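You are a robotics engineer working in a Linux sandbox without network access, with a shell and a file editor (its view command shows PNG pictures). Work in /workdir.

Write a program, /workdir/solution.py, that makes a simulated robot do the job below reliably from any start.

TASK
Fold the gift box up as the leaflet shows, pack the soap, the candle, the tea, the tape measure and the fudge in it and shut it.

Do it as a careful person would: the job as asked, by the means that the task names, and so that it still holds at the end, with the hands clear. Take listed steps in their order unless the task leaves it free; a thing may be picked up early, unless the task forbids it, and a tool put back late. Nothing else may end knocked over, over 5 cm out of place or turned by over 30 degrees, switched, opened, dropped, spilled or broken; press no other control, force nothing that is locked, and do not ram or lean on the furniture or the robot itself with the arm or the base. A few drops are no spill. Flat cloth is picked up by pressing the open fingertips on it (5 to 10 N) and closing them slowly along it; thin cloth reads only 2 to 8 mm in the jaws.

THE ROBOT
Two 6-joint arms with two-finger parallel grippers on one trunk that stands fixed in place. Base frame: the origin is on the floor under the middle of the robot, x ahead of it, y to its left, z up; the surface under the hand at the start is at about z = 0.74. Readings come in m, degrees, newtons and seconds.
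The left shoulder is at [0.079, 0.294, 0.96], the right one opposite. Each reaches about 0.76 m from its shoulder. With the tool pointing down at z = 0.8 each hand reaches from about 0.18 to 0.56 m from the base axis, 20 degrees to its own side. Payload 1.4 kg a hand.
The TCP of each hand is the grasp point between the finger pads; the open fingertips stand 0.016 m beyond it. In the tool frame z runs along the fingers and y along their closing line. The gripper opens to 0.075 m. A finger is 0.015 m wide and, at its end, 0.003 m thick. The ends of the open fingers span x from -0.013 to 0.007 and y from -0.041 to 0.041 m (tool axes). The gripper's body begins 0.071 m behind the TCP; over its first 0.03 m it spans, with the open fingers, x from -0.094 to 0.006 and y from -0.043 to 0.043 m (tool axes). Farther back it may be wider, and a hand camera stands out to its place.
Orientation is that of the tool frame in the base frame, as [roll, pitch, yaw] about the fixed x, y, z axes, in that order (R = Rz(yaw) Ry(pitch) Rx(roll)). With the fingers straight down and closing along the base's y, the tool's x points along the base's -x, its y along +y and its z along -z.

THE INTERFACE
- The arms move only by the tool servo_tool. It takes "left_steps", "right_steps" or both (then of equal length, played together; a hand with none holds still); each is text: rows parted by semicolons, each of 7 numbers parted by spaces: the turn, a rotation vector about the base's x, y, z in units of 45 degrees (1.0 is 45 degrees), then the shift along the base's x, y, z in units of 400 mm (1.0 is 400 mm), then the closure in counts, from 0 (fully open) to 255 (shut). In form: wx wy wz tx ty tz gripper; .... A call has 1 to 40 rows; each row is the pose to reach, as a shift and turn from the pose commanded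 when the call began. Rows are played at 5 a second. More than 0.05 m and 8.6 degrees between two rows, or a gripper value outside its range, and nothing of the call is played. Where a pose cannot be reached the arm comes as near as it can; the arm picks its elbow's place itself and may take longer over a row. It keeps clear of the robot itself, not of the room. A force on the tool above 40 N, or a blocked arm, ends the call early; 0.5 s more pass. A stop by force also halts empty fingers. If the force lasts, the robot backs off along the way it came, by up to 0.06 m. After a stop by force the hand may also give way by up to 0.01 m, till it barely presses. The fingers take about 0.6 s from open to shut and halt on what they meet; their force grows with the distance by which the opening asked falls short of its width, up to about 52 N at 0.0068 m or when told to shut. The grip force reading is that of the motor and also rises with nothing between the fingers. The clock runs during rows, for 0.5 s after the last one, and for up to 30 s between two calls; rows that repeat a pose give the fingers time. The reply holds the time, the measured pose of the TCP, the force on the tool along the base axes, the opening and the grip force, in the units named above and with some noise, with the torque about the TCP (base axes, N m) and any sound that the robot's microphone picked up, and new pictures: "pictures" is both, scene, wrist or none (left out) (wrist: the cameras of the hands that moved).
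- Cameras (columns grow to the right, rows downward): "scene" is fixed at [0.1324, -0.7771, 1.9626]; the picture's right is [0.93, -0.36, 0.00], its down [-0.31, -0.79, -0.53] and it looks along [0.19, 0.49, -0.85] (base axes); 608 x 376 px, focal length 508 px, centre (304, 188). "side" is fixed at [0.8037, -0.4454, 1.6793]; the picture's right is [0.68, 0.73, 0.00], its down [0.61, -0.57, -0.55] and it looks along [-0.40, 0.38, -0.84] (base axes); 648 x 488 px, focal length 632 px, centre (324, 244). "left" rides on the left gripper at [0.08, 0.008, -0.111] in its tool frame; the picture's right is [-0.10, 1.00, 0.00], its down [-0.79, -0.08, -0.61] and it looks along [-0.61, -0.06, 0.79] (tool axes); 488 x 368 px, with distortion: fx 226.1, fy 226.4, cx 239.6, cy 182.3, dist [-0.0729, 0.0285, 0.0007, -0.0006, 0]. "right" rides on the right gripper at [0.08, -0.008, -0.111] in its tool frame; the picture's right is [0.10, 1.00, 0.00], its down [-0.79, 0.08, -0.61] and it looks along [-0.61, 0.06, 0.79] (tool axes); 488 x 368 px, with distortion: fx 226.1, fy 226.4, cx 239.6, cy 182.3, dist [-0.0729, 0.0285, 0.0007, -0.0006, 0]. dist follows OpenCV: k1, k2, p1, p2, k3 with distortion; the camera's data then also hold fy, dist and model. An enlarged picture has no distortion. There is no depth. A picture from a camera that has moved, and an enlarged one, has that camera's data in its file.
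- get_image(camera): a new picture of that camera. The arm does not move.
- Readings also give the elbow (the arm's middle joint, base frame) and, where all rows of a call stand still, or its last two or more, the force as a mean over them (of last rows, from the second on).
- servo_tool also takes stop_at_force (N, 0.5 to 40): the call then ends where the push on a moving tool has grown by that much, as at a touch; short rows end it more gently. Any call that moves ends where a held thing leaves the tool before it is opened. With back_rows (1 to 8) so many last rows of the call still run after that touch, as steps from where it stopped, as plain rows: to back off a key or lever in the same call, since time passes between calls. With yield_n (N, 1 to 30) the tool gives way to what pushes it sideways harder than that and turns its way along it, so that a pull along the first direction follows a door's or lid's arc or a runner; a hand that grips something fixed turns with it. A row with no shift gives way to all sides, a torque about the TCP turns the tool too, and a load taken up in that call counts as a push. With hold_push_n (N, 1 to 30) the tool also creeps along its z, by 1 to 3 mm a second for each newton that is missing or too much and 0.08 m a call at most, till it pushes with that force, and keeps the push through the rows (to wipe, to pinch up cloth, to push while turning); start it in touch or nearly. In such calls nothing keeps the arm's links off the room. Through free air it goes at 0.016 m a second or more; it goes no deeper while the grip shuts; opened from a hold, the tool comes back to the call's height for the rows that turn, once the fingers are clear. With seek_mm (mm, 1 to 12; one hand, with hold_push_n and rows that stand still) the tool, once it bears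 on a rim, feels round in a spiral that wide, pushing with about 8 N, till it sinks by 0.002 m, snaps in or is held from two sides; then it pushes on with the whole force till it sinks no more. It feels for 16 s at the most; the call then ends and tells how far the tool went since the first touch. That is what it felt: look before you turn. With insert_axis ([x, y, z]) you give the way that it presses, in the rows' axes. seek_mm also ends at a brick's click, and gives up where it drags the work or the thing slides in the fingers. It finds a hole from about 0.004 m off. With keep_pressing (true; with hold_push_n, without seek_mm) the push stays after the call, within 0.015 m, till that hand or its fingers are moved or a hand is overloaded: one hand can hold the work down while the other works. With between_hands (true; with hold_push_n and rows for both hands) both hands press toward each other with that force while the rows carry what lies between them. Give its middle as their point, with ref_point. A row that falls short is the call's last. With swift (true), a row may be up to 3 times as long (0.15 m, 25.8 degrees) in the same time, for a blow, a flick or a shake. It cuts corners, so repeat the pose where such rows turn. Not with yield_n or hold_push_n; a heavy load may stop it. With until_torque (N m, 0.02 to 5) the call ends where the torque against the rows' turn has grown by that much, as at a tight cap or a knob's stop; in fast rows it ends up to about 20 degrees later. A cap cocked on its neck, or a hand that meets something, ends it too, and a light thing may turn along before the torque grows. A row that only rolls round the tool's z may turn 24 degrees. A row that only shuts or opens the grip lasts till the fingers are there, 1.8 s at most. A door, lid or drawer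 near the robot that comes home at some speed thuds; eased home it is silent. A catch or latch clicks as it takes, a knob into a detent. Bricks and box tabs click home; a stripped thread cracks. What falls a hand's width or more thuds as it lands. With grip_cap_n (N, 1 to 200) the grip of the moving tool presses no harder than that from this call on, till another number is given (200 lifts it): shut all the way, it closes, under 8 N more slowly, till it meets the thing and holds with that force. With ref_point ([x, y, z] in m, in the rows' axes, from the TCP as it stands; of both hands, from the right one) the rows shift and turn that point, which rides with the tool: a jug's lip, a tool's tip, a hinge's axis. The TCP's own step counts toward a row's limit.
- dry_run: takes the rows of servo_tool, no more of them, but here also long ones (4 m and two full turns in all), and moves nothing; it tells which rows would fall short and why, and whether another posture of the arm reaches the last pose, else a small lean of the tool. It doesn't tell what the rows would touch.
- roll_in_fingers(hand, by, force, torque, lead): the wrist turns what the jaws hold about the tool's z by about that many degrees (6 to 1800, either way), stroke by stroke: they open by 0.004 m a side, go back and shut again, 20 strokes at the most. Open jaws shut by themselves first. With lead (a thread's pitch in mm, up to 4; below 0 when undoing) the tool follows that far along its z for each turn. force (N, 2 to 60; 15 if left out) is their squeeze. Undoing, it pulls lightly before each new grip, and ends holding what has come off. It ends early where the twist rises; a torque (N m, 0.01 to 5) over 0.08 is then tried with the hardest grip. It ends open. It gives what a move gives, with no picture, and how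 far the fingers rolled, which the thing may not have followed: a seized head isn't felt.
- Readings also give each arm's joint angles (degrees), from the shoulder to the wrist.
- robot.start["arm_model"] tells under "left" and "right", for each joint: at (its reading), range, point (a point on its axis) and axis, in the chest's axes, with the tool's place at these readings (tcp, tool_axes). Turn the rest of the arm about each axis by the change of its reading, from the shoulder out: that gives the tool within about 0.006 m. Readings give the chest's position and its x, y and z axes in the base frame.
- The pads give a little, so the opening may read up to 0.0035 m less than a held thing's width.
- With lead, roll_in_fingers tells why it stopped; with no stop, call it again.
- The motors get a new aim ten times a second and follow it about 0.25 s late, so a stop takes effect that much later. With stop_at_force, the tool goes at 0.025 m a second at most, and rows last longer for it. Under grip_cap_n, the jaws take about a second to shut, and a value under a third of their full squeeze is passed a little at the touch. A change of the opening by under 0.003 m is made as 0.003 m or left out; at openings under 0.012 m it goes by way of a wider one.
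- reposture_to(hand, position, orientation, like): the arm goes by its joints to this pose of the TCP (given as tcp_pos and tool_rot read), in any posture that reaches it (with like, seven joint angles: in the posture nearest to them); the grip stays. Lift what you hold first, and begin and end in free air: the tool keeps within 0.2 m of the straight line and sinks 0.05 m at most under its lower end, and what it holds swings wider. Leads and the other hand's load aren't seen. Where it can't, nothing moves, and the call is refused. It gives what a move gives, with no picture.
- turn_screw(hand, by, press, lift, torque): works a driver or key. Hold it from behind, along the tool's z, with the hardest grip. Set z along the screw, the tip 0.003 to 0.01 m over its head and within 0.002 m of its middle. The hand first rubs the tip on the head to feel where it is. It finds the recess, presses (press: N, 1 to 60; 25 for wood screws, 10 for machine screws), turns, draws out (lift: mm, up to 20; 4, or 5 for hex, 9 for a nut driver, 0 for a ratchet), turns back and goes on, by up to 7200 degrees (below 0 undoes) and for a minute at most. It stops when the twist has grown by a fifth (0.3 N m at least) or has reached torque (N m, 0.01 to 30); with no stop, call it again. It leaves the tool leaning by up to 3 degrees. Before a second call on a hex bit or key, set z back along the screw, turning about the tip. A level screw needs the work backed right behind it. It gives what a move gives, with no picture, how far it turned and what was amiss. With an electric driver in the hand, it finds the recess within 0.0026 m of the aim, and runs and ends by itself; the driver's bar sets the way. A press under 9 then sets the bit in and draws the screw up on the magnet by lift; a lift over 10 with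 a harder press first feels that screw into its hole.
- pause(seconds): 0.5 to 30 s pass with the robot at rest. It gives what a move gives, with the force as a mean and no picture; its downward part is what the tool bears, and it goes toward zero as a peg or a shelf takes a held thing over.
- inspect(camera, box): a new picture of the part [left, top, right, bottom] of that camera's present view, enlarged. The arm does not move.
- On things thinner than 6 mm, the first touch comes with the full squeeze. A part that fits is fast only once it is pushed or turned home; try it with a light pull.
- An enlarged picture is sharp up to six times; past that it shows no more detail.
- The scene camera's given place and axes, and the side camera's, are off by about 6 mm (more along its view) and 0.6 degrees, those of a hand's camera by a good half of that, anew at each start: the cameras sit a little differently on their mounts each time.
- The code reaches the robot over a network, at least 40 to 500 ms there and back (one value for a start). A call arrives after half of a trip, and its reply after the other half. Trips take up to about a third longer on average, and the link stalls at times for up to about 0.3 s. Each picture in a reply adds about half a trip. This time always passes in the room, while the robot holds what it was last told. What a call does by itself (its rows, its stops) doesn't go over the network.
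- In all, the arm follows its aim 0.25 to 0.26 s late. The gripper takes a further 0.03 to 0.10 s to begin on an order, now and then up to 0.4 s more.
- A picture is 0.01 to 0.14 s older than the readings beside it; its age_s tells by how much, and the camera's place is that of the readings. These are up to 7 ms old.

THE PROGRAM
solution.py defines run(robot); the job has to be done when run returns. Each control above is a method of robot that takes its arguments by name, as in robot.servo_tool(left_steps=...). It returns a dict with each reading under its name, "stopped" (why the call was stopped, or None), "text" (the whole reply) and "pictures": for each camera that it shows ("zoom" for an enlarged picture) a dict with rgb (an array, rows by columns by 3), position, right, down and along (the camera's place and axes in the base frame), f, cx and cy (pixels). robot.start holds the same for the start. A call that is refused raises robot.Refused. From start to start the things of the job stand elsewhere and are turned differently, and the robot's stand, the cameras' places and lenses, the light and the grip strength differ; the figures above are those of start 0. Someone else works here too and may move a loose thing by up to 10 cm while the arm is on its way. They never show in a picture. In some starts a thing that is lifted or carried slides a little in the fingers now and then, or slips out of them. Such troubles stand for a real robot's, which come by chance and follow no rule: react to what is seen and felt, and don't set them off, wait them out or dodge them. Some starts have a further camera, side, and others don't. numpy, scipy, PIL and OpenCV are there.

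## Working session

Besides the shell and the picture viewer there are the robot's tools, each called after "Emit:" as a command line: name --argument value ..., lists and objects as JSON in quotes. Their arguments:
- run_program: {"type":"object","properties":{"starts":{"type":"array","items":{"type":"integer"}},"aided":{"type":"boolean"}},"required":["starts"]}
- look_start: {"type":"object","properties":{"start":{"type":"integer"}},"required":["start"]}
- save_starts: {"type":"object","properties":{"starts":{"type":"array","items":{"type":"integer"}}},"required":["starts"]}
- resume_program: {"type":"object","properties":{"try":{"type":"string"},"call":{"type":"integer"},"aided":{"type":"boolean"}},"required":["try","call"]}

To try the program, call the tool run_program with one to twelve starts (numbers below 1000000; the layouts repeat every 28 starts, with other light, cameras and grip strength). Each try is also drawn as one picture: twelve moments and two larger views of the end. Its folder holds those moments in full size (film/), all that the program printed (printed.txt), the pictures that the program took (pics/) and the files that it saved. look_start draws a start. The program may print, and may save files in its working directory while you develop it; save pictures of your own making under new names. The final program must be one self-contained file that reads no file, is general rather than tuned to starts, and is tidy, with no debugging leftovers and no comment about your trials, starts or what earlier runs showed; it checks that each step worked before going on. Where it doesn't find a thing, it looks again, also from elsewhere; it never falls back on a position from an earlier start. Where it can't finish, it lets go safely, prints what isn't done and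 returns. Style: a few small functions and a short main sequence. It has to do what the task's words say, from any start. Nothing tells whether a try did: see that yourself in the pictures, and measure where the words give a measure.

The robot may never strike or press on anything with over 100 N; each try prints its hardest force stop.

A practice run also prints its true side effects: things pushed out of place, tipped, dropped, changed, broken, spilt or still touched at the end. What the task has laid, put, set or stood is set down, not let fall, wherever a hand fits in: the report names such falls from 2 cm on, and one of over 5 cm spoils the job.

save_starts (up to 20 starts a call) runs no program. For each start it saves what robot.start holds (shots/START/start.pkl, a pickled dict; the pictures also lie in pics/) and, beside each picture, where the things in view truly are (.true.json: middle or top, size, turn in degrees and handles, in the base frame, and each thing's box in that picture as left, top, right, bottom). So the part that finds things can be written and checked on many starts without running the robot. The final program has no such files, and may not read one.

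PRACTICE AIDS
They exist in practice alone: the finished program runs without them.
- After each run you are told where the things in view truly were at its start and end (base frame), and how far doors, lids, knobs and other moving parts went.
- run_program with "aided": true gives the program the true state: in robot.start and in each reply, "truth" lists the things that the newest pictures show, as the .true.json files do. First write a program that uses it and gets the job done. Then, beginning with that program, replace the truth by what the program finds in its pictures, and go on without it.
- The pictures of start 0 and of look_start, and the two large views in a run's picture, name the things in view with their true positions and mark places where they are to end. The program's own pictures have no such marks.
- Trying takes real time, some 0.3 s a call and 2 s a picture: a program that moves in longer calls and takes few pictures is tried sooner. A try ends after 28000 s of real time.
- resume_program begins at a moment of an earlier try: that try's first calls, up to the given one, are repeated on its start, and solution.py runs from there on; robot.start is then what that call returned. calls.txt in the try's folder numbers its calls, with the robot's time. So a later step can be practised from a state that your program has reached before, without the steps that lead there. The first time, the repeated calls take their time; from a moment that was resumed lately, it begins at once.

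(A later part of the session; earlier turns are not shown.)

View /workdir/tmp/a.png

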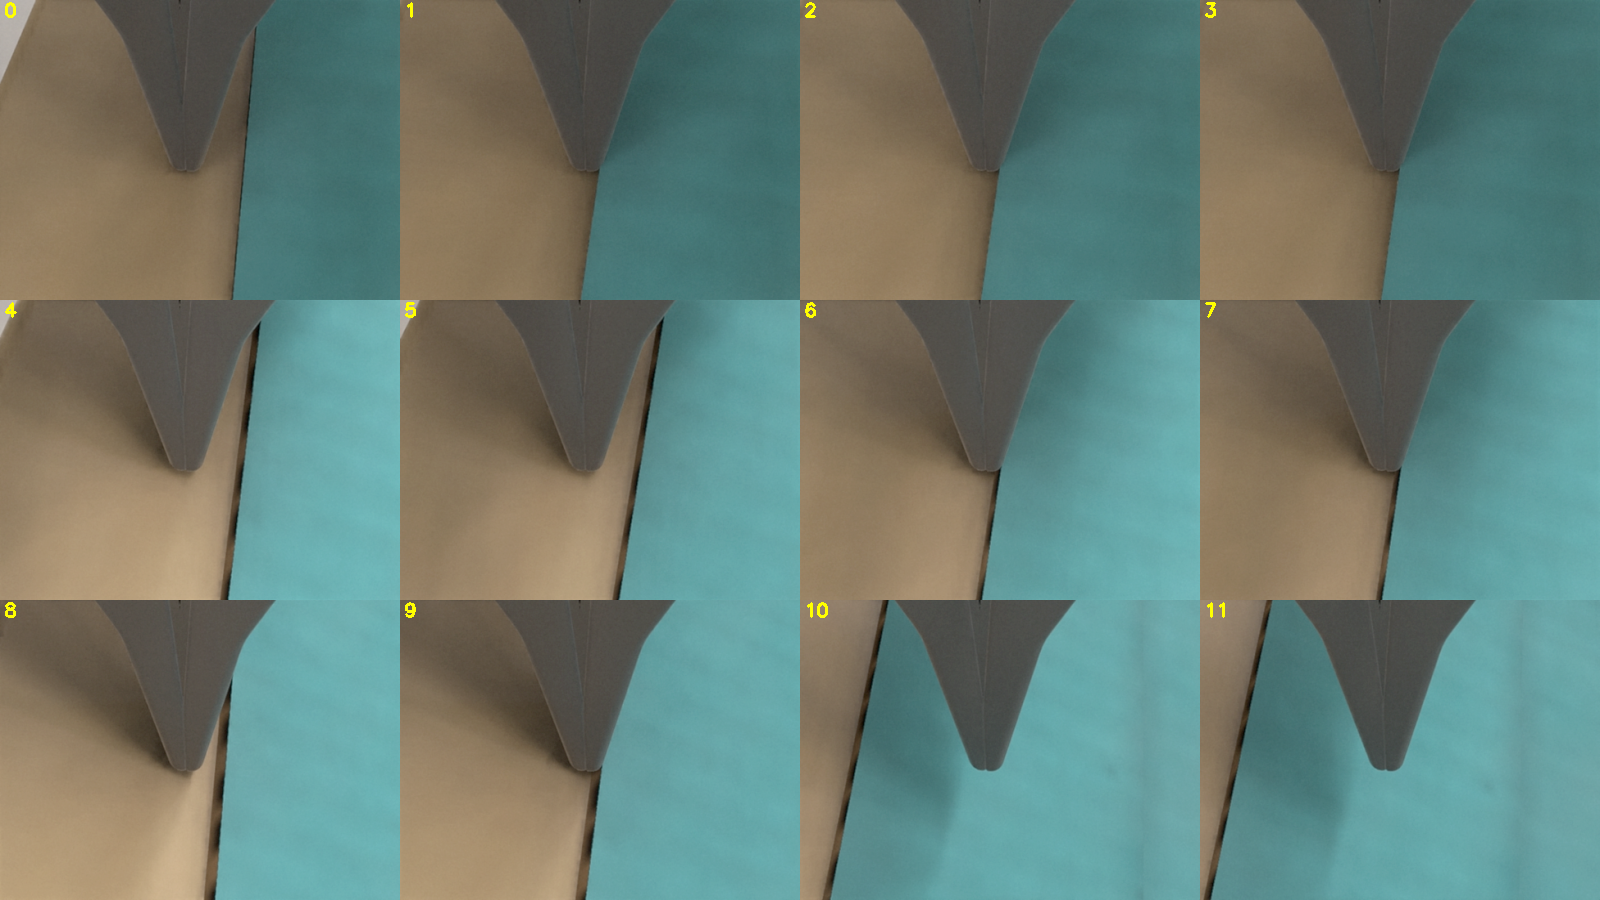

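```bash
cd /workdir; ls; ls runs dev tmp; cat dev/kin.py; cat dev/rig.py
```

```text
dev
pics
runs
shots
solution.py
start0
tmp
dev:
dbg.py
kin.py
model0.py
rig.py
rig0.py

runs:
003_start11
004_start8
005_start36
005_start8
006_start8
007_start8
008_start8
009_start8
010_start8
011_start8
012_start8
013_start8

tmp:
a.png
cal.py
cal2.py
cal_005_start36.pkl
cal_005_start8.pkl
e.py
geo.py
kin0.py
ortho.py
out.txt
scenes0.png
scenes1.png
scenes2.png
t.py
import numpy as np
from scipy.spatial.transform import Rotation as Rot

SIDE = {'left': 1, 'right': -1}
LIMITS = np.radians([[-148, 148], [-88, 118], [-88, 85], [-178, -2], [-88, 88], [-118, 118]])


def rot(axis, angle):
    c, s = np.cos(angle), np.sin(angle)
    i, j = {'x': (1, 2), 'y': (2, 0), 'z': (0, 1)}[axis]
    R = np.eye(3)
    R[i, i] = R[j, j] = c
    R[j, i], R[i, j] = s, -s
    return R


def pose(p=(0, 0, 0), R=None):
    T = np.eye(4)
    T[:3, 3] = p
    if R is not None:
        T[:3, :3] = R
    return T


def inv(T):
    return pose(-T[:3, :3].T @ T[:3, 3], T[:3, :3].T)


def apply(T, P):
    return np.asarray(P) @ T[:3, :3].T + T[:3, 3]


def rotvec(R):
    return Rot.from_matrix(R).as_rotvec()


def turn(w):
    return Rot.from_rotvec(w).as_matrix()


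def joints(hand, reading):
    q, s = reading[hand + '_joint angles'], SIDE[hand]
    return np.radians([-s * q[0], q[1], q[3] - 90, q[4] - 90, s * (q[5] - 90), s * q[6]])


LINKS = [('z', None), ('y', (.02, 0, 0)), ('y', (0, 0, .264)), ('y', (.245, 0, .06)), ('x', (0, 0, -.074)), ('z', (0, 0, 0))]
FLANGE = pose((-.044, 0, -.1663), np.diag([-1., 1, -1]))


def frames(hand, q):
    T, out = np.eye(4), []
    for (axis, offset), a in zip(LINKS, q):
        T = T @ pose(offset or (.06, .3 * SIDE[hand], .96), rot(axis, a))
        out.append(T)
    return out


def fk(hand, q):
    return frames(hand, q)[-1] @ FLANGE


def jacobian(hand, q, point=None):
    F = frames(hand, q)
    p = (F[-1] @ FLANGE)[:3, 3] if point is None else point
    A = [T[:3, 'xyz'.index(l[0])] for T, l in zip(F, LINKS)]
    return np.array([np.r_[np.cross(a, p - T[:3, 3]), a] for a, T in zip(A, F)]).T


def ik(hand, T):
    """Joint angles for a tool pose, or None where the arm is too short."""
    W = T @ inv(FLANGE)
    w = W[:3, 3] - (.06, .3 * SIDE[hand], .96)
    a1 = np.arctan2(w[1], w[0])
    M = rot('z', -a1) @ W[:3, :3]
    a5, pitch, a6 = -np.arcsin(np.clip(M[1, 2], -1, 1)), np.arctan2(M[0, 2], M[2, 2]), np.arctan2(M[1, 0], M[1, 1])
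    r, h = np.hypot(w[0], w[1]) - .02 + .074 * np.sin(pitch), w[2] + .074 * np.cos(pitch)
    l1, l2, d = .264, np.hypot(.245, .06), np.hypot(r, h)
    c = (l1 * l1 + d * d - l2 * l2) / (2 * l1 * d)
    if abs(c) > 1:
        return None
    a2 = np.pi / 2 - np.arctan2(h, r) - np.arccos(c)
    fore = np.arctan2(.06, .245) - np.arctan2(h - l1 * np.cos(a2), r - l1 * np.sin(a2))
    return np.array([a1, a2, fore - a2, pitch - fore, a5, a6])


def margin(hand, T):
    """How far (degrees) the pose lies inside the arm's range; below 0 it is out of reach."""
    q = ik(hand, T)
    if q is None:
        return -30.
    return np.degrees(min((q - LIMITS[:, 0]).min(), (LIMITS[:, 1] - q).min(), (q[2] + 1.33) / 2))


def tool_rot(azimuth=0., lean=0., side=0., roll=0.):
    """Fingers down, then leaned outward, sideways and rolled (degrees)."""
    a, l, s, r = np.radians([azimuth, lean, side, roll])
    return rot('z', a) @ rot('y', -l) @ rot('x', s) @ rot('z', r) @ FLANGE[:3, :3]


MASSES = [(1, (0, 0, .13), 1.47), (2, (.12, 0, .054), .98), (3, (0, 0, -.054), .47), (4, (0, 0, -.01), .4), (5, (0, 0, -.07), .6)]


def gravity_torque(hand, q):
    F, tau = frames(hand, q), np.zeros(6)
    for i, centre, mass in MASSES:
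        p = apply(F[i], centre)
        for j in range(1, i + 1):
            a, d = F[j][:3, 'xyz'.index(LINKS[j][0])], p - F[j][:3, 3]
            tau[j] += 9.81 * mass * (a[1] * d[0] - a[0] * d[1])
    return tau
PLAY = np.radians([.15, .06, 0, .05, .11, .15])
SAG = np.radians([0, .06, .05, .7, 1., 0])
DROOP = np.radians([0, .1, .25, 0, 0, 0])
STIFFNESS = np.array([80., 80, 80, 10, 10, 10])
TIP = pose((.001, 0, .015))
OPEN, SHUT = 0, 255


def twist(x):
    return pose(x[:3], turn(x[3:]))


def between(A, B, t):
    return pose(A[:3, 3] + t * (B[:3, 3] - A[:3, 3]), turn(t * rotvec(B[:3, :3] @ A[:3, :3].T)) @ A[:3, :3])


def apart(A, B):
    return np.linalg.norm(A[:3, 3] - B[:3, 3]), np.linalg.norm(rotvec(B[:3, :3] @ A[:3, :3].T))


class Arm:
    """One arm. Poses are those of the fingertips in the table's frame."""

    def __init__(self, hand, reading):
        self.hand, self.grip, self.push = hand, OPEN, np.zeros(3)
        self.stand, self.offset = pose((0, 0, -.74)), np.zeros(6)
        self.q = joints(hand, reading)
        self.aim, self.lead, self.sent = self.q.copy(), np.zeros(6), fk(hand, self.q)
        self.goal = self.tip()

    def true_joints(self, q, lead):
        return q + self.offset - PLAY * np.sign(lead) + SAG * gravity_torque(self.hand, q)

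    def tip(self):
        return self.stand @ fk(self.hand, self.true_joints(self.q, self.lead)) @ TIP

    def motor(self, T):
        q = ik(self.hand, inv(self.stand) @ T @ inv(TIP))
        return None if q is None else q - self.offset - SAG * gravity_torque(self.hand, q)

    def margin(self, T):
        q = self.motor(T)
        return -30. if q is None else np.degrees(min((q - LIMITS[:, 0]).min(), (LIMITS[:, 1] - q).min(), (q[2] + 1.33) / 2))

    def friction(self, q):
        return np.radians([.33, .15 + .13 * abs(gravity_torque(self.hand, q)[1]), .95, 1., .95, 1.05])

    def command(self, T):
        """The pose to ask for, so that the joints, which trail by their friction, get to T."""
        q = self.motor(T)
        if q is None:
            raise RuntimeError('out of reach %s' % T[:3, 3])
        moves = abs(q - self.aim) > .001
        self.lead = np.where(moves, np.sign(q - self.aim) * self.friction(q), self.lead)
        self.aim, self.goal = np.where(moves, q, self.aim), T
        return self.asked()

    def asked(self):
        J = jacobian(self.hand, self.aim, (fk(self.hand, self.aim) @ TIP)[:3, 3])
        load = self.push @ self.stand[:3, :3] @ J[:3] / STIFFNESS
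        return fk(self.hand, np.clip(self.aim + self.lead + PLAY * np.sign(self.lead) - DROOP + load, *LIMITS.T))

    def trim(self):
        """The pose to ask for to take out what is left of the joints' error."""
        e = self.aim + PLAY * np.sign(self.lead) - self.q
        back = np.sign(e) * self.friction(self.q) * .85
        self.lead = np.where(abs(e) < np.radians([.1, .1, .1, .2, .2, .5]), self.lead, np.where(e * self.lead > 0, self.lead + e, back))
        return self.asked()


class Rig:
    def __init__(self, robot):
        self.robot, self.now = robot, robot.start
        self.arms = {h: Arm(h, self.now) for h in SIDE}

    def take(self, reading):
        self.now = reading
        for h, arm in self.arms.items():
            arm.q = joints(h, reading)
        return reading

    def send(self, rows, **options):
        """Play rows {hand: [(pose to ask for, closure)]}, split where they are too long."""
        n = max(map(len, rows.values()))
        rows = {h: (r + r[-1:] * n)[:n] for h, r in rows.items()}
        fine, last = {h: [] for h in rows}, {h: self.arms[h].sent for h in rows}
        for i in range(n):
            parts = 1 + int(max(max(np.divide(apart(last[h], rows[h][i][0]), (.048, .145))) for h in rows))
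            for h, r in rows.items():
                fine[h] += [(between(last[h], r[i][0], (k + 1) / parts), r[i][1]) for k in range(parts)]
                last[h] = r[i][0]
        n = len(fine[h])
        for k in range(0, n, 40):
            args = dict(options) if k + 40 >= n else {o: v for o, v in options.items() if o != 'pictures'}
            for h, r in fine.items():
                arm = self.arms[h]
                args[h + '_steps'] = '; '.join(' '.join('%.5f' % v for v in np.r_[
                    rotvec(T[:3, :3] @ arm.sent[:3, :3].T) / (np.pi / 4), (T - arm.sent)[:3, 3] / .4]) + ' %d' % g for T, g in r[k:k + 40])
                arm.sent, arm.grip = r[k:k + 40][-1]
            self.take(self.robot.servo_tool(**args))
            if self.now['stopped']:
                break
        return self.now

    def move(self, step=.03, grip=None, hold=0, pictures=None, trim=0, **goals):
        """Lead the hands through their lists of poses, in step with each other."""
        goals = {h: [g] if isinstance(g, np.ndarray) else list(g) for h, g in goals.items()}
        rows = {h: [] for h in goals}
        for i in range(max(map(len, goals.values()))):
            ends = {h: (self.arms[h].goal, g[min(i, len(g) - 1)]) for h, g in goals.items()}
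            n = 1 + int(max(max(np.divide(apart(*e), (step, min(.12, step * 8)))) for e in ends.values()))
            for h, e in ends.items():
                g = self.arms[h].grip if grip is None else grip[h] if isinstance(grip, dict) else grip
                rows[h] += [(self.arms[h].command(between(*e, (k + 1) / n)), g) for k in range(n)]
        options = {'pictures': pictures} if pictures else {}
        self.send({h: r + r[-1:] * hold for h, r in rows.items()}, **({} if trim else options))
        for k in range(trim):
            self.send({h: [(self.arms[h].trim(), self.arms[h].grip)] for h in goals}, **(options if k == trim - 1 else {}))
        return self.now

    def press(self, hand, force, rows=4, hold=1):
        """Build up a force (N, table's frame) at the fingertips, without leading them anywhere."""
        arm, out = self.arms[hand], []
        for push in np.linspace(arm.push, force, rows + 1)[1:]:
            arm.push = push
            out.append((arm.asked(), arm.grip))
        return self.send({hand: out + out[-1:] * hold})
```

```bash
cd /workdir; cat dev/model0.py; cat dev/dbg.py; cat tmp/e.py
```

```text
import cv2
from scipy.ndimage import map_coordinates
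HALF = [(0, -196), (32, -196), (33, -199), (64, -199), (65, -196), (81, -196), (84.5, -144), (88, -142), (88, -99), (90, -99), (90, -150), (124, -150), (134, -130), (134, -90), (135.6, -90),
        (135.6, 90), (134, 90), (134, 125), (124, 146), (90, 146), (90, 143), (83, 143), (83, 147), (96, 152), (110, 168), (122, 192), (122, 292), (83, 308), (83, 315), (78, 315), (66, 354), (0, 354)]
OUTLINE = np.array(HALF + [(-x, y) for x, y in HALF[-2:0:-1]], float) / 1000


def cam_pose(p):
    return pose(p['position'], np.array([p['right'], p['down'], p['along']], float).T)


def project(p, C, P):
    X = (np.asarray(P) - C[:3, 3]) @ C[:3, :3]
    x, y = X[..., 0] / X[..., 2], X[..., 1] / X[..., 2]
    if 'dist' in p:
        k1, k2, p1, p2, k3 = p['dist']
        r = np.minimum(x * x + y * y, 3)
        x, y = x * k + 2 * p1 * x * y + p2 * (r + 2 * x * x), y * k + p1 * (r + 2 * y * y) + 2 * p2 * x * y
    return np.stack([p['cx'] + p['f'] * x, p['cy'] + p.get('fy', p['f']) * y], -1)


def tealness(rgb):
    f = cv2.GaussianBlur(rgb.astype(np.float32), (0, 0), .7)
    return (f[..., 1] - f[..., 0]) / (f[..., 1] + f[..., 0] + 8)


def outline_points(step=.004):
    P, N = [], []
    for a, b in zip(OUTLINE, np.roll(OUTLINE, -1, 0)):
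        L = np.linalg.norm(b - a)
        if L < .012: continue
        n = int(L / step)
        for t in np.linspace(.003 / L, 1 - .003 / L, n):
            P.append(np.r_[a + t * (b - a), 0]); N.append(np.r_[(b - a)[1] / L, -(b - a)[0] / L, 0])
    return np.array(P), np.array(N)


def twist(x):
    return pose(x[:3], turn(x[3:]))


def fit_flat(p, B, C=None, reaches=(35, 25, 15, 8, 4, 3, 3)):
    P0, N = outline_points()
    P0, N = apply(B, P0), N @ B[:3, :3].T
    f = cv2.GaussianBlur(p['rgb'].astype(np.float32), (0, 0), .7)
    te = tealness(p['rgb']); lin = f[..., 1] - f[..., 0]; red = f[..., 0]
    H, W = te.shape
    C0 = cam_pose(p) if C is None else C
    x = np.zeros(6)
    for reach in reaches:
        C = C0 @ twist(x)
        facing = ((C[:3, 3] - P0) * N).sum(1) > 0
        P = P0.copy(); P[:, 2] = np.where(facing, .74, .7425)
        uv = project(p, C, P)
        t = project(p, C, P + .001 * np.cross([0, 0, 1], N)) - uv
        n = np.c_[t[:, 1], -t[:, 0]]; n /= np.linalg.norm(n, axis=1)[:, None]
        n *= np.sign((n * (project(p, C, P + .001 * N) - uv)).sum(1))[:, None]
        s = np.arange(-reach - 3, reach + 3.1, .5)
        Q = uv[:, None] + s[None, :, None] * n[:, None]
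        v = map_coordinates(te, [Q[..., 1], Q[..., 0]], order=1, cval=np.nan)
        rr = map_coordinates(red, [Q[..., 1], Q[..., 0]], order=1, cval=np.nan)
        sc = np.where((v[:, :-12] > .12) & (v[:, 12:] < -.08) & (rr[:, 12:] > 60), rr[:, 7:-5] - rr[:, 5:-7], 0) * np.exp(-.5 * (s[6:-6] / reach) ** 2)
        sc = np.nan_to_num(sc)
        k = sc.argmax(1); ok = (sc.max(1) > 3) & ((P - C[:3, 3]) @ C[:3, 2] > .03)
        kk = np.clip(k, 2, sc.shape[1] - 3); ii = np.arange(len(k))
        g5 = np.maximum(np.array([sc[ii, kk + d] for d in range(-2, 3)]) - .5 * sc.max(1), 0)
        a, b, c = sc[ii, kk - 2], sc[ii, kk], sc[ii, kk + 2]
        tgt = uv + (s[6:-6][kk] + np.clip(.5 * (a - c) / np.minimum(a - 2 * b + c, -1e-6), -.5, .5))[:, None] * n
        for it in range(4):
            res = lambda x: ((project(p, C0 @ twist(x), P[ok]) - tgt[ok]) * n[ok]).sum(1)
            r = res(x); J = np.array([(res(x + 1e-5 * e) - r) / 1e-5 for e in np.eye(6)]).T
            w = 1 / (1 + (r / max(.7, reach / 5)) ** 2)
            pr = np.diag([1 / .03 ** 2] * 3 + [1 / .1 ** 2] * 3) * max(1, reach ** 2 / 4)
            A = J.T @ (J * w[:, None]) + pr
            x = x - np.linalg.solve(A, J.T @ (w * r) + pr @ x)
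    return C0 @ twist(x), np.median(abs(r)), int((abs(r) < 1).sum()), np.linalg.inv(A)
import pickle, cv2
np.set_printoptions(precision=4, suppress=True, linewidth=170)
_LOG = open('out.txt', 'w')
def log(*a):
    print(*a, file=_LOG, flush=True)
def box_pose(truth):
    b = [t for t in truth if t['name'] == 'gift box'][0]
    return pose(b['centre'][:2] + [0], rot('z', np.radians(b['yaw'])))
def short(n):
    return ''.join(w[0] for w in n.split()).upper() if n not in ('lid',) else 'LID'
def angles(r):
    return {short(t['name'][9:]): round(t['now']) for t in r.get('truth', []) if 'now' in t}
def cal8(g):
    x = np.array([0.01322, 0.00102, -0.00486, 0.0014, -0.02191, 0.00088, -0.01167, 0.00363, 0.00643, 0.0281, 0.00969, -0.00982, -0.00143, -0.00138, -0.01006, -0.0001, 0.00406, 0.00419, -0.01617, 0.00846, 0.00167, 0.05641, 0.02362, 0.02681, -0.0016, -0.00121, 0.00245, -0.00284, 0.00526, 0.0042])
    for h, k in (('left', 6), ('right', 18)):
        a = g.arms[h]
        a.stand = pose((0, 0, .22)) @ twist(x[:6]) @ pose((0, 0, -.96)); a.offset = x[k:k + 6]; a.goal = a.tip()
def mm(v):
    return (np.asarray(v) * 1000).round(1)
def azim(h, p):
    return np.degrees(np.arctan2(p[1] - .3 * SIDE[h], p[0] - .06))
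def axes(z, x):
    z = np.array(z, float); z /= np.linalg.norm(z)
    x = np.array(x, float); x -= z * (x @ z); x /= np.linalg.norm(x)
    return np.c_[x, np.cross(z, x), z]
def state(g, B, tag='', hands='lr'):
    b = inv(B) @ box_pose(g.now['truth']) if any(t['name'] == 'gift box' for t in g.now.get('truth', [])) else np.eye(4)
    I = lambda v: ','.join('%.0f' % x for x in v)
    log(tag, ' '.join('%s=%d' % kv for kv in sorted(angles(g.now).items()) if kv[1]), '| box', I(list(b[:2, 3] * 1000) + [np.degrees(np.arctan2(b[1, 0], b[0, 0]))]),
        *['| %s %s d %s F %s' % (h[0], I((inv(B) @ a.tip())[:3, 3] * 1000), I(B[:3, :3].T @ (a.tip() - a.goal)[:3, 3] * 1000), I(B[:3, :3].T @ g.now[h + '_wrist_force'])) for h, a in g.arms.items() if h[0] in hands],
        g.now['stopped'] or '')
_SH = []
def closeup(g, h, w=60, c=(240, 160)):
    z = g.robot.inspect(camera=h, box=[c[0] - w, c[1] - w * 3 // 4, c[0] + w, c[1] + w * 3 // 4])
    im = cv2.resize(z['pictures']['zoom']['rgb'], (400, 300), interpolation=cv2.INTER_AREA)
    add_shot(im[::-1, ::-1])
def add_shot(im, n=4):
    im = (255 * (im / 255.) ** .7).astype(np.uint8).copy()
    cv2.putText(im, str(len(_SH)), (4, 16), 0, .6, (255, 255, 0), 2)
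    _SH.append(im); S = _SH + [0 * im] * (-len(_SH) % n)
    cv2.imwrite('sheet.png', np.vstack([np.hstack(S[i:i + n]) for i in range(0, len(S), n)])[..., ::-1])

_take = Rig.take
def _noted(self, r):
    for l in r['text'].split('\n'):
        if not l.startswith(('time_s', 'left_', 'right_', 'chest', 'left joints', 'right joints', 'truth')) and l.strip(): log('  NOTE', l[:260])
    return _take(self, r)
Rig.take = _noted
def run(robot):
    g = Rig(robot); cal8(g)
    B = box_pose(robot.start['truth'])
    L, R = g.arms['left'], g.arms['right']
    def P(x, y, z, M): return pose(apply(B, np.array([x, y, z]) / 1000), M)
    Mp = B[:3, :3] @ axes((-.3, .9, -1), (0, -1, 0))
    g.move(right=pose((.4, -.45, .15), tool_rot(-20, 10)))
    g.move(left=P(20, 215, 40, Mp), grip=0, hold=1, pictures='scene')
    g.move(left=P(20, 215, 6, Mp), step=.006, hold=1)
    g.press('left', (0, 0, -18))
    g.take(robot.get_image(camera='right'))
    for name, lean, grip, N, rows in (('pad', 55, 0, 3, 6), ('pad', 55, 0, 6, 6), ('pad', 55, 0, 6, 1), ('pad', 25, 0, 5, 1), ('pad', 25, 0, 5, 6), ('shut', 55, 255, 5, 1), ('shut', 15, 255, 5, 1)):
        s = np.radians(lean)
        B = box_pose(g.now['truth'])
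        Ml = B[:3, :3] @ axes((0, -np.sin(s), -np.cos(s)), (1, 0, 0))
        off = np.zeros(3)
        if grip == 0:
            off = 38.5 * (B[:3, :3].T @ Ml)[:, 1]; off *= np.sign(off[2])
        Q = lambda y, z: P(-20 + off[0], y + off[1], z + off[2], Ml)
        c = (240, 160) if grip else (179, 153)
        y0 = 361
        g.move(right=Q(y0, 25), grip=grip)
        g.move(right=Q(y0, 12), step=.006)
        g.move(right=Q(y0, 0), step=.003, hold=1); state(g, B, '%s %d N=%d rows %d' % (name, lean, N, rows), 'r')
        g.move(right=Q(y0 - 8, 0), step=.002)
        g.press('right', B[:3, :3] @ (0, -N, -1.5)); state(g, B, '   in', 'r'); closeup(g, 'right', 40, c)
        R.push = B[:3, :3] @ (0, -N, 0)
        g.move(right=Q(y0 - 8, 20), step=.0205 / rows, hold=1); state(g, B, '   up', 'r')
        R.push = np.zeros(3)
        if angles(g.now).get('LF', 0) + angles(g.now).get('LID', 0) > 8: closeup(g, 'right', 80, c); break
        g.move(right=Q(y0, 25))
```

View /workdir/start0/pics/000_scene.png

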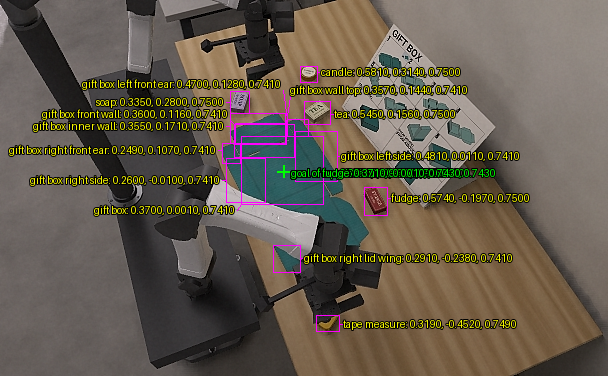

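```bash
cd /workdir; python3 -c "
import json,glob
f=sorted(glob.glob('shots/8/pics/*scene*.true.json'))[0]
d=json.load(open(f))
print(type(d))
for t in (d if isinstance(d,list) else d.get('things',d)): print(json.dumps(t)[:420])
"; ls runs/012_start8; cat runs/012_start8/out.txt | head -60; cat runs/013_start8/printed.txt | tail -30
```

```text
<class 'dict'>
{"name": "gift box", "centre": [0.424, 0.001, 0.741], "size": [0.173, 0.183, 0.003], "yaw": -173.0, "tilt": 0, "foot_top_z": [0.74, 0.743], "box": [222, 189, 321, 265]}
{"name": "soap", "centre": [0.319, 0.248, 0.75], "size": [0.07, 0.045, 0.02], "yaw": 177.0, "tilt": 0, "foot_top_z": [0.74, 0.76], "box": [359, 239, 393, 270]}
{"name": "gift box inside", "top": [0.424, -0.001, 0.743], "size": [0.146, 0.146], "yaw": -173.0}
{"name": "candle", "centre": [0.412, 0.268, 0.75], "size": [0.054, 0.054, 0.02], "yaw": 73.0, "tilt": 0, "foot_top_z": [0.74, 0.76], "box": [346, 271, 370, 296]}
{"name": "tea", "centre": [0.542, 0.242, 0.75], "size": [0.066, 0.048, 0.02], "yaw": -84.0, "tilt": 0, "foot_top_z": [0.74, 0.76], "box": [291, 296, 329, 334]}
{"name": "tape measure", "centre": [0.35, -0.38, 0.749], "size": [0.05, 0.048, 0.019], "yaw": 42.0, "tilt": 0, "foot_top_z": [0.74, 0.759], "box": [195, 134, 214, 148]}
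{"name": "fudge", "centre": [0.391, -0.501, 0.75], "size": [0.072, 0.036, 0.02], "yaw": 57.0, "tilt": 0, "foot_top_z": [0.74, 0.76], "box": [164, 119, 177, 139]}
{"name": "gift box right lid wing", "centre": [0.353, -0.241, 0.741], "handles": [[0.341, -0.254, 0.741]], "moves": "turns", "axis": [-0.13, 0.99, 0.0], "pivot": [0.372, -0.235, 0.741], "now": 0.0, "shut_open": [90.0, 0.0], "box": [210, 153, 253, 181]}
{"name": "gift box right back ear", "centre": [0.329, -0.128, 0.741], "handles": [[0.336, -0.148, 0.741]], "moves": "turns", "axis": [-0.99, -0.13, 0.0], "pivot": [0.324, -0.101, 0.741], "now": 0.0, "shut_open": [90.0, 0.0], "box": [253, 173, 278, 189]}
{"name": "gift box lid", "centre": [0.453, -0.224, 0.741], "moves": "turns", "axis": [-0.99, -0.13, 0.0], "pivot": [0.442, -0.138, 0.741], "now": 0.0, "shut_open": [90.0, 0.0], "box": [164, 157, 252, 218]}
{"name": "gift box back wall", "centre": [0.439, -0.114, 0.741], "moves": "turns", "axis": [-0.99, -0.13, 0.0], "pivot": [0.436, -0.09, 0.741], "now": -0.0, "shut_open": [90.0, 0.0], "box": [208, 181, 266, 228]}
{"name": "gift box right side", "centre": [0.313, -0.013, 0.741], "moves": "turns", "axis": [-0.13, 0.99, 0.0], "pivot": [0.338, -0.01, 0.741], "now": 0.0, "shut_open": [90.0, 0.0], "box": [268, 180, 332, 219]}
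{"name": "gift box lid flap", "centre": [0.467, -0.33, 0.741], "handles": [[0.469, -0.343, 0.741]], "moves": "turns", "axis": [-0.99, -0.13, 0.0], "pivot": [0.465, -0.31, 0.741], "now": 0.0, "shut_open": [90.0, 0.0], "box": [159, 154, 206, 187]}
{"name": "gift box left lid wing", "centre": [0.554, -0.214, 0.741], "handles": [[0.569, -0.224, 0.741]], "moves": "turns", "axis": [0.13, -0.99, 0.0], "pivot": [0.535, -0.214, 0.741], "now": 0.0, "shut_open": [90.0, 0.0], "box": [158, 190, 208, 220]}
{"name": "gift box left back ear", "centre": [0.549, -0.099, 0.741], "handles": [[0.542, -0.121, 0.741]], "moves": "turns", "axis": [-0.99, -0.13, 0.0], "pivot": [0.546, -0.072, 0.741], "now": 0.0, "shut_open": [90.0, 0.0], "box": [197, 219, 222, 240]}
{"name": "gift box left side", "centre": [0.534, 0.016, 0.741], "moves": "turns", "axis": [0.13, -0.99, 0.0], "pivot": [0.509, 0.012, 0.741], "now": 0.0, "shut_open": [90.0, 0.0], "box": [209, 228, 278, 279]}
calls.txt
film
film.png
out.txt
pics
printed.txt
solution.py
{'stopped': None, 'text': 'right hand would fall short: row 3, 4 (row 3: joint 4 at its end (1 is at the shoulder); short by 0.308 m and 0.0 degrees; no clear posture reaches the last pose from here)', 'right hand would fall short': 'row 3, 4 (row 3: joint 4 at its end (1 is at the shoulder); short by 0.308 m and 0.0 degrees; no clear posture reaches the last pose from here)', 'truth': [{'name': 'gift box', 'centre': [0.424, 0.001, 0.741], 'size': [0.173, 0.183, 0.003], 'yaw': -173.0, 'tilt': 0, 'foot_top_z': [0.74, 0.743]}, {'name': 'soap', 'centre': [0.319, 0.248, 0.75], 'size': [0.07, 0.045, 0.02], 'yaw': 177.0, 'tilt': 0, 'foot_top_z': [0.74, 0.76]}, {'name': 'gift box inside', 'top': [0.424, -0.001, 0.743], 'size': [0.146, 0.146], 'yaw': -173.0}, {'name': 'candle',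 'centre': [0.412, 0.268, 0.75], 'size': [0.054, 0.054, 0.02], 'yaw': 73.0, 'tilt': 0, 'foot_top_z': [0.74, 0.76]}, {'name': 'tea', 'centre': [0.542, 0.242, 0.75], 'size': [0.066, 0.048, 0.02], 'yaw': -84.0, 'tilt': 0, 'foot_top_z': [0.74, 0.76]}, {'name': 'tape measure', 'centre': [0.35, -0.38, 0.749], 'size': [0.05, 0.048, 0.019], 'yaw': 42.0, 'tilt': 0, 'foot_top_z': [0.74, 0.759]}, {'name': 'fudge', 'centre': [0.391, -0.501, 0.75], 'size': [0.072, 0.036, 0.02], 'yaw': 57.0, 'tilt': 0, 'foot_top_z': [0.74, 0.76]}, {'name': 'gift box right lid wing', 'centre': [0.353, -0.241, 0.741], 'handles': [[0.341, -0.254, 0.741]], 'moves': 'turns', 'axis': [-0.13, 0.99, 0.0], 'pivot': [0.372, -0.235, 0.741], 'now': 0.0, 'shut_open': [90.0, 0.0]}, {'name': 'gift box right back ear', 'centre': [0.329, -0.128, 0.741], 'handles': [[0.336, -0.148, 0.741]], 'moves': 'turns', 'axis': [-0.99, -0.13, 0.0], 'pivot': [0.324, -0.101, 0.741], 'now': 0.0, 'shut_open': [90.0, 0.0]}, {'name': 'gift box lid', 'centre': [0.453, -0.224, 0.741], 'moves': 'turns', 'axis': [-0.99, -0.13, 0.0], 'pivot': [0.442, -0.138, 0.741], 'now': 0.0, 'shut_open': [90.0, 0.0]}, {'name': 'gift box back wall', 'centre': [0.439, -0.114, 0.741], 'moves': 'turns', 'axis': [-0.99, -0.13, 0.0], 'pivot': [0.436, -0.09, 0.741], 'now': -0.0, 'shut_open': [90.0, 0.0]}, {'name': 'gift box right side', 'centre': [0.313, -0.013, 0.741], 'moves': 'turns', 'axis': [-0.13, 0.99, 0.0], 'pivot': [0.338, -0.01, 0.741], 'now': 0.0, 'shut_open': [90.0, 0.0]}, {'name': 'gift box lid flap', 'centre': [0.467, -0.33, 0.741], 'handles': [[0.469, -0.343, 0.741]], 'moves': 'turns', 'axis': [-0.99, -0.13, 0.0], 'pivot': [0.465, -0.31, 0.741], 'now': 0.0, 'shut_open': [90.0, 0.0]}, {'name': 'gift box left lid wing', 'centre': [0.554, -0.214, 0.741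], 'handles': [[0.569, -0.224, 0.741]], 'moves': 'turns', 'axis': [0.13, -0.99, 0.0], 'pivot': [0.535, -0.214, 0.741], 'now': 0.0, 'shut_open': [90.0, 0.0]}, {'name': 'gift box left back ear', 'centre': [0.549, -0.099, 0.741], 'handles': [[0.542, -0.121, 0.741]], 'moves': 'turns', 'axis': [-0.99, -0.13, 0.0], 'pivot': [0.546, -0.072, 0.741], 'now': 0.0, 'shut_open': [90.0, 0.0]}, {'name': 'gift box left side', 'centre': [0.534, 0.016, 0.741], 'moves': 'turns', 'axis': [0.13, -0.99, 0.0], 'pivot': [0.509, 0.012, 0.741], 'now': 0.0, 'shut_open': [90.0, 0.0]}], 'pictures': {}}
shut  | box 0,0,0 | r 144,71,2 d 3,1,2 F 1,1,6 
shut 15 N=7  | box 0,0,0 | r 133,72,3 d -4,2,3 F 9,1,5 
   f1  | box 0,0,0 | r 134,72,3 d -3,2,3 F 6,2,4 
   f2  | box 0,0,0 | r 133,72,4 d -4,2,4 F 6,2,0 
   f3  | box -1,0,0 | r 132,72,4 d -5,2,4 F 7,3,1 
   f4 RS=1 | box -1,0,0 | r 131,73,5 d -6,3,5 F 7,2,-0 
   f5 RS=1 | box -2,-1,1 | r 130,73,5 d -7,3,5 F 6,2,-1 
   f6 RS=1 | box -2,-1,1 | r 129,74,5 d -8,4,5 F 5,2,-1 
   f7 RS=2 | box -3,-1,1 | r 128,75,6 d -9,5,6 F 7,2,-0 
   f8 RS=1 | box -5,-1,3 | r 79,44,31 d -58,-26,31 F 0,-1,-2 
shut RS=1 | box 0,0,0 | r 143,68,2 d 2,-2,2 F 1,1,4 
shut 0 N=7  | box -1,0,0 | r 133,71,2 d -4,1,2 F 8,1,2 
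   f1  | box -1,0,0 | r 133,71,2 d -4,1,2 F 8,2,0 
   f2 RS=1 | box -1,0,0 | r 132,71,3 d -5,1,3 F 8,2,0 
   f3 RS=1 | box -1,0,0 | r 132,72,3 d -5,2,3 F 7,1,-0 
   f4 RS=1 | box -1,0,1 | r 131,71,3 d -6,1,3 F 7,1,0 
   f5 RS=1 | box -1,0,1 | r 131,72,3 d -6,2,3 F 7,2,-1 
   f6 RS=1 | box -2,-1,1 | r 129,73,3 d -8,3,3 F 7,1,0 
   f7 RS=2 | box -3,-0,1 | r 128,74,4 d -9,4,4 F 8,2,-1 
   f8 RS=2 | box -3,-0,2 | r 127,73,5 d -10,3,5 F 7,3,-0 
   f9 RS=2 | box -3,-0,2 | r 127,74,5 d -10,4,5 F 7,2,-1 
   f10 RS=1 | box -6,-2,4 | r 75,50,22 d -62,-20,22 F -1,-1,-0 
shut RS=1 | box 0,0,0 | r 142,71,2 d 1,1,2 F 2,-1,5 
shut 15 N=12 RS=1 | box -1,0,0 | r 130,74,4 d -7,4,4 F 11,1,6 
   f1  | box -9,-3,5 | r 53,45,42 d -84,-25,42 F -1,-1,-0 
Traceback (most recent call last):
  File "solution.py", line 373, in run
    g.take(robot.get_image(camera='right'))
    ~~~~~~^^^^^^^^^^^^^^^^^^^^^^^^^^^^^^^^^
  File "solution.py", line 361, in _noted
    return _take(self, r)
  File "solution.py", line 189, in take
    arm.q = joints(h, reading)
            ~~~~~~^^^^^^^^^^^^
  File "solution.py", line 42, in joints
    q, s = reading[hand + '_joint angles'], SIDE[hand]
           ~~~~~~~^^^^^^^^^^^^^^^^^^^^^^^^
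KeyError: 'left_joint angles'
```

```bash
cd /workdir; ls shots/2/pics shots/8/pics; python3 -c "
import cv2,glob,numpy as np
ims=[cv2.imread(f) for f in sorted(glob.glob('shots/8/pics/*.png'))]
ims=[cv2.resize(i,(640,440)) for i in ims]
while len(ims)<4: ims.append(0*ims[0])
cv2.imwrite('tmp/a.png',np.vstack([np.hstack(ims[:2]),np.hstack(ims[2:4])]))
"
```

```text
shots/2/pics:
000_left.json
000_left.png
000_left.true.json
000_right.json
000_right.png
000_right.true.json
000_scene.json
000_scene.png
000_scene.true.json
000_side.json
000_side.png
000_side.true.json

shots/8/pics:
000_left.json
000_left.png
000_left.true.json
000_right.json
000_right.png
000_right.true.json
000_scene.json
000_scene.png
000_scene.true.json
000_side.json
000_side.png
000_side.true.json
```

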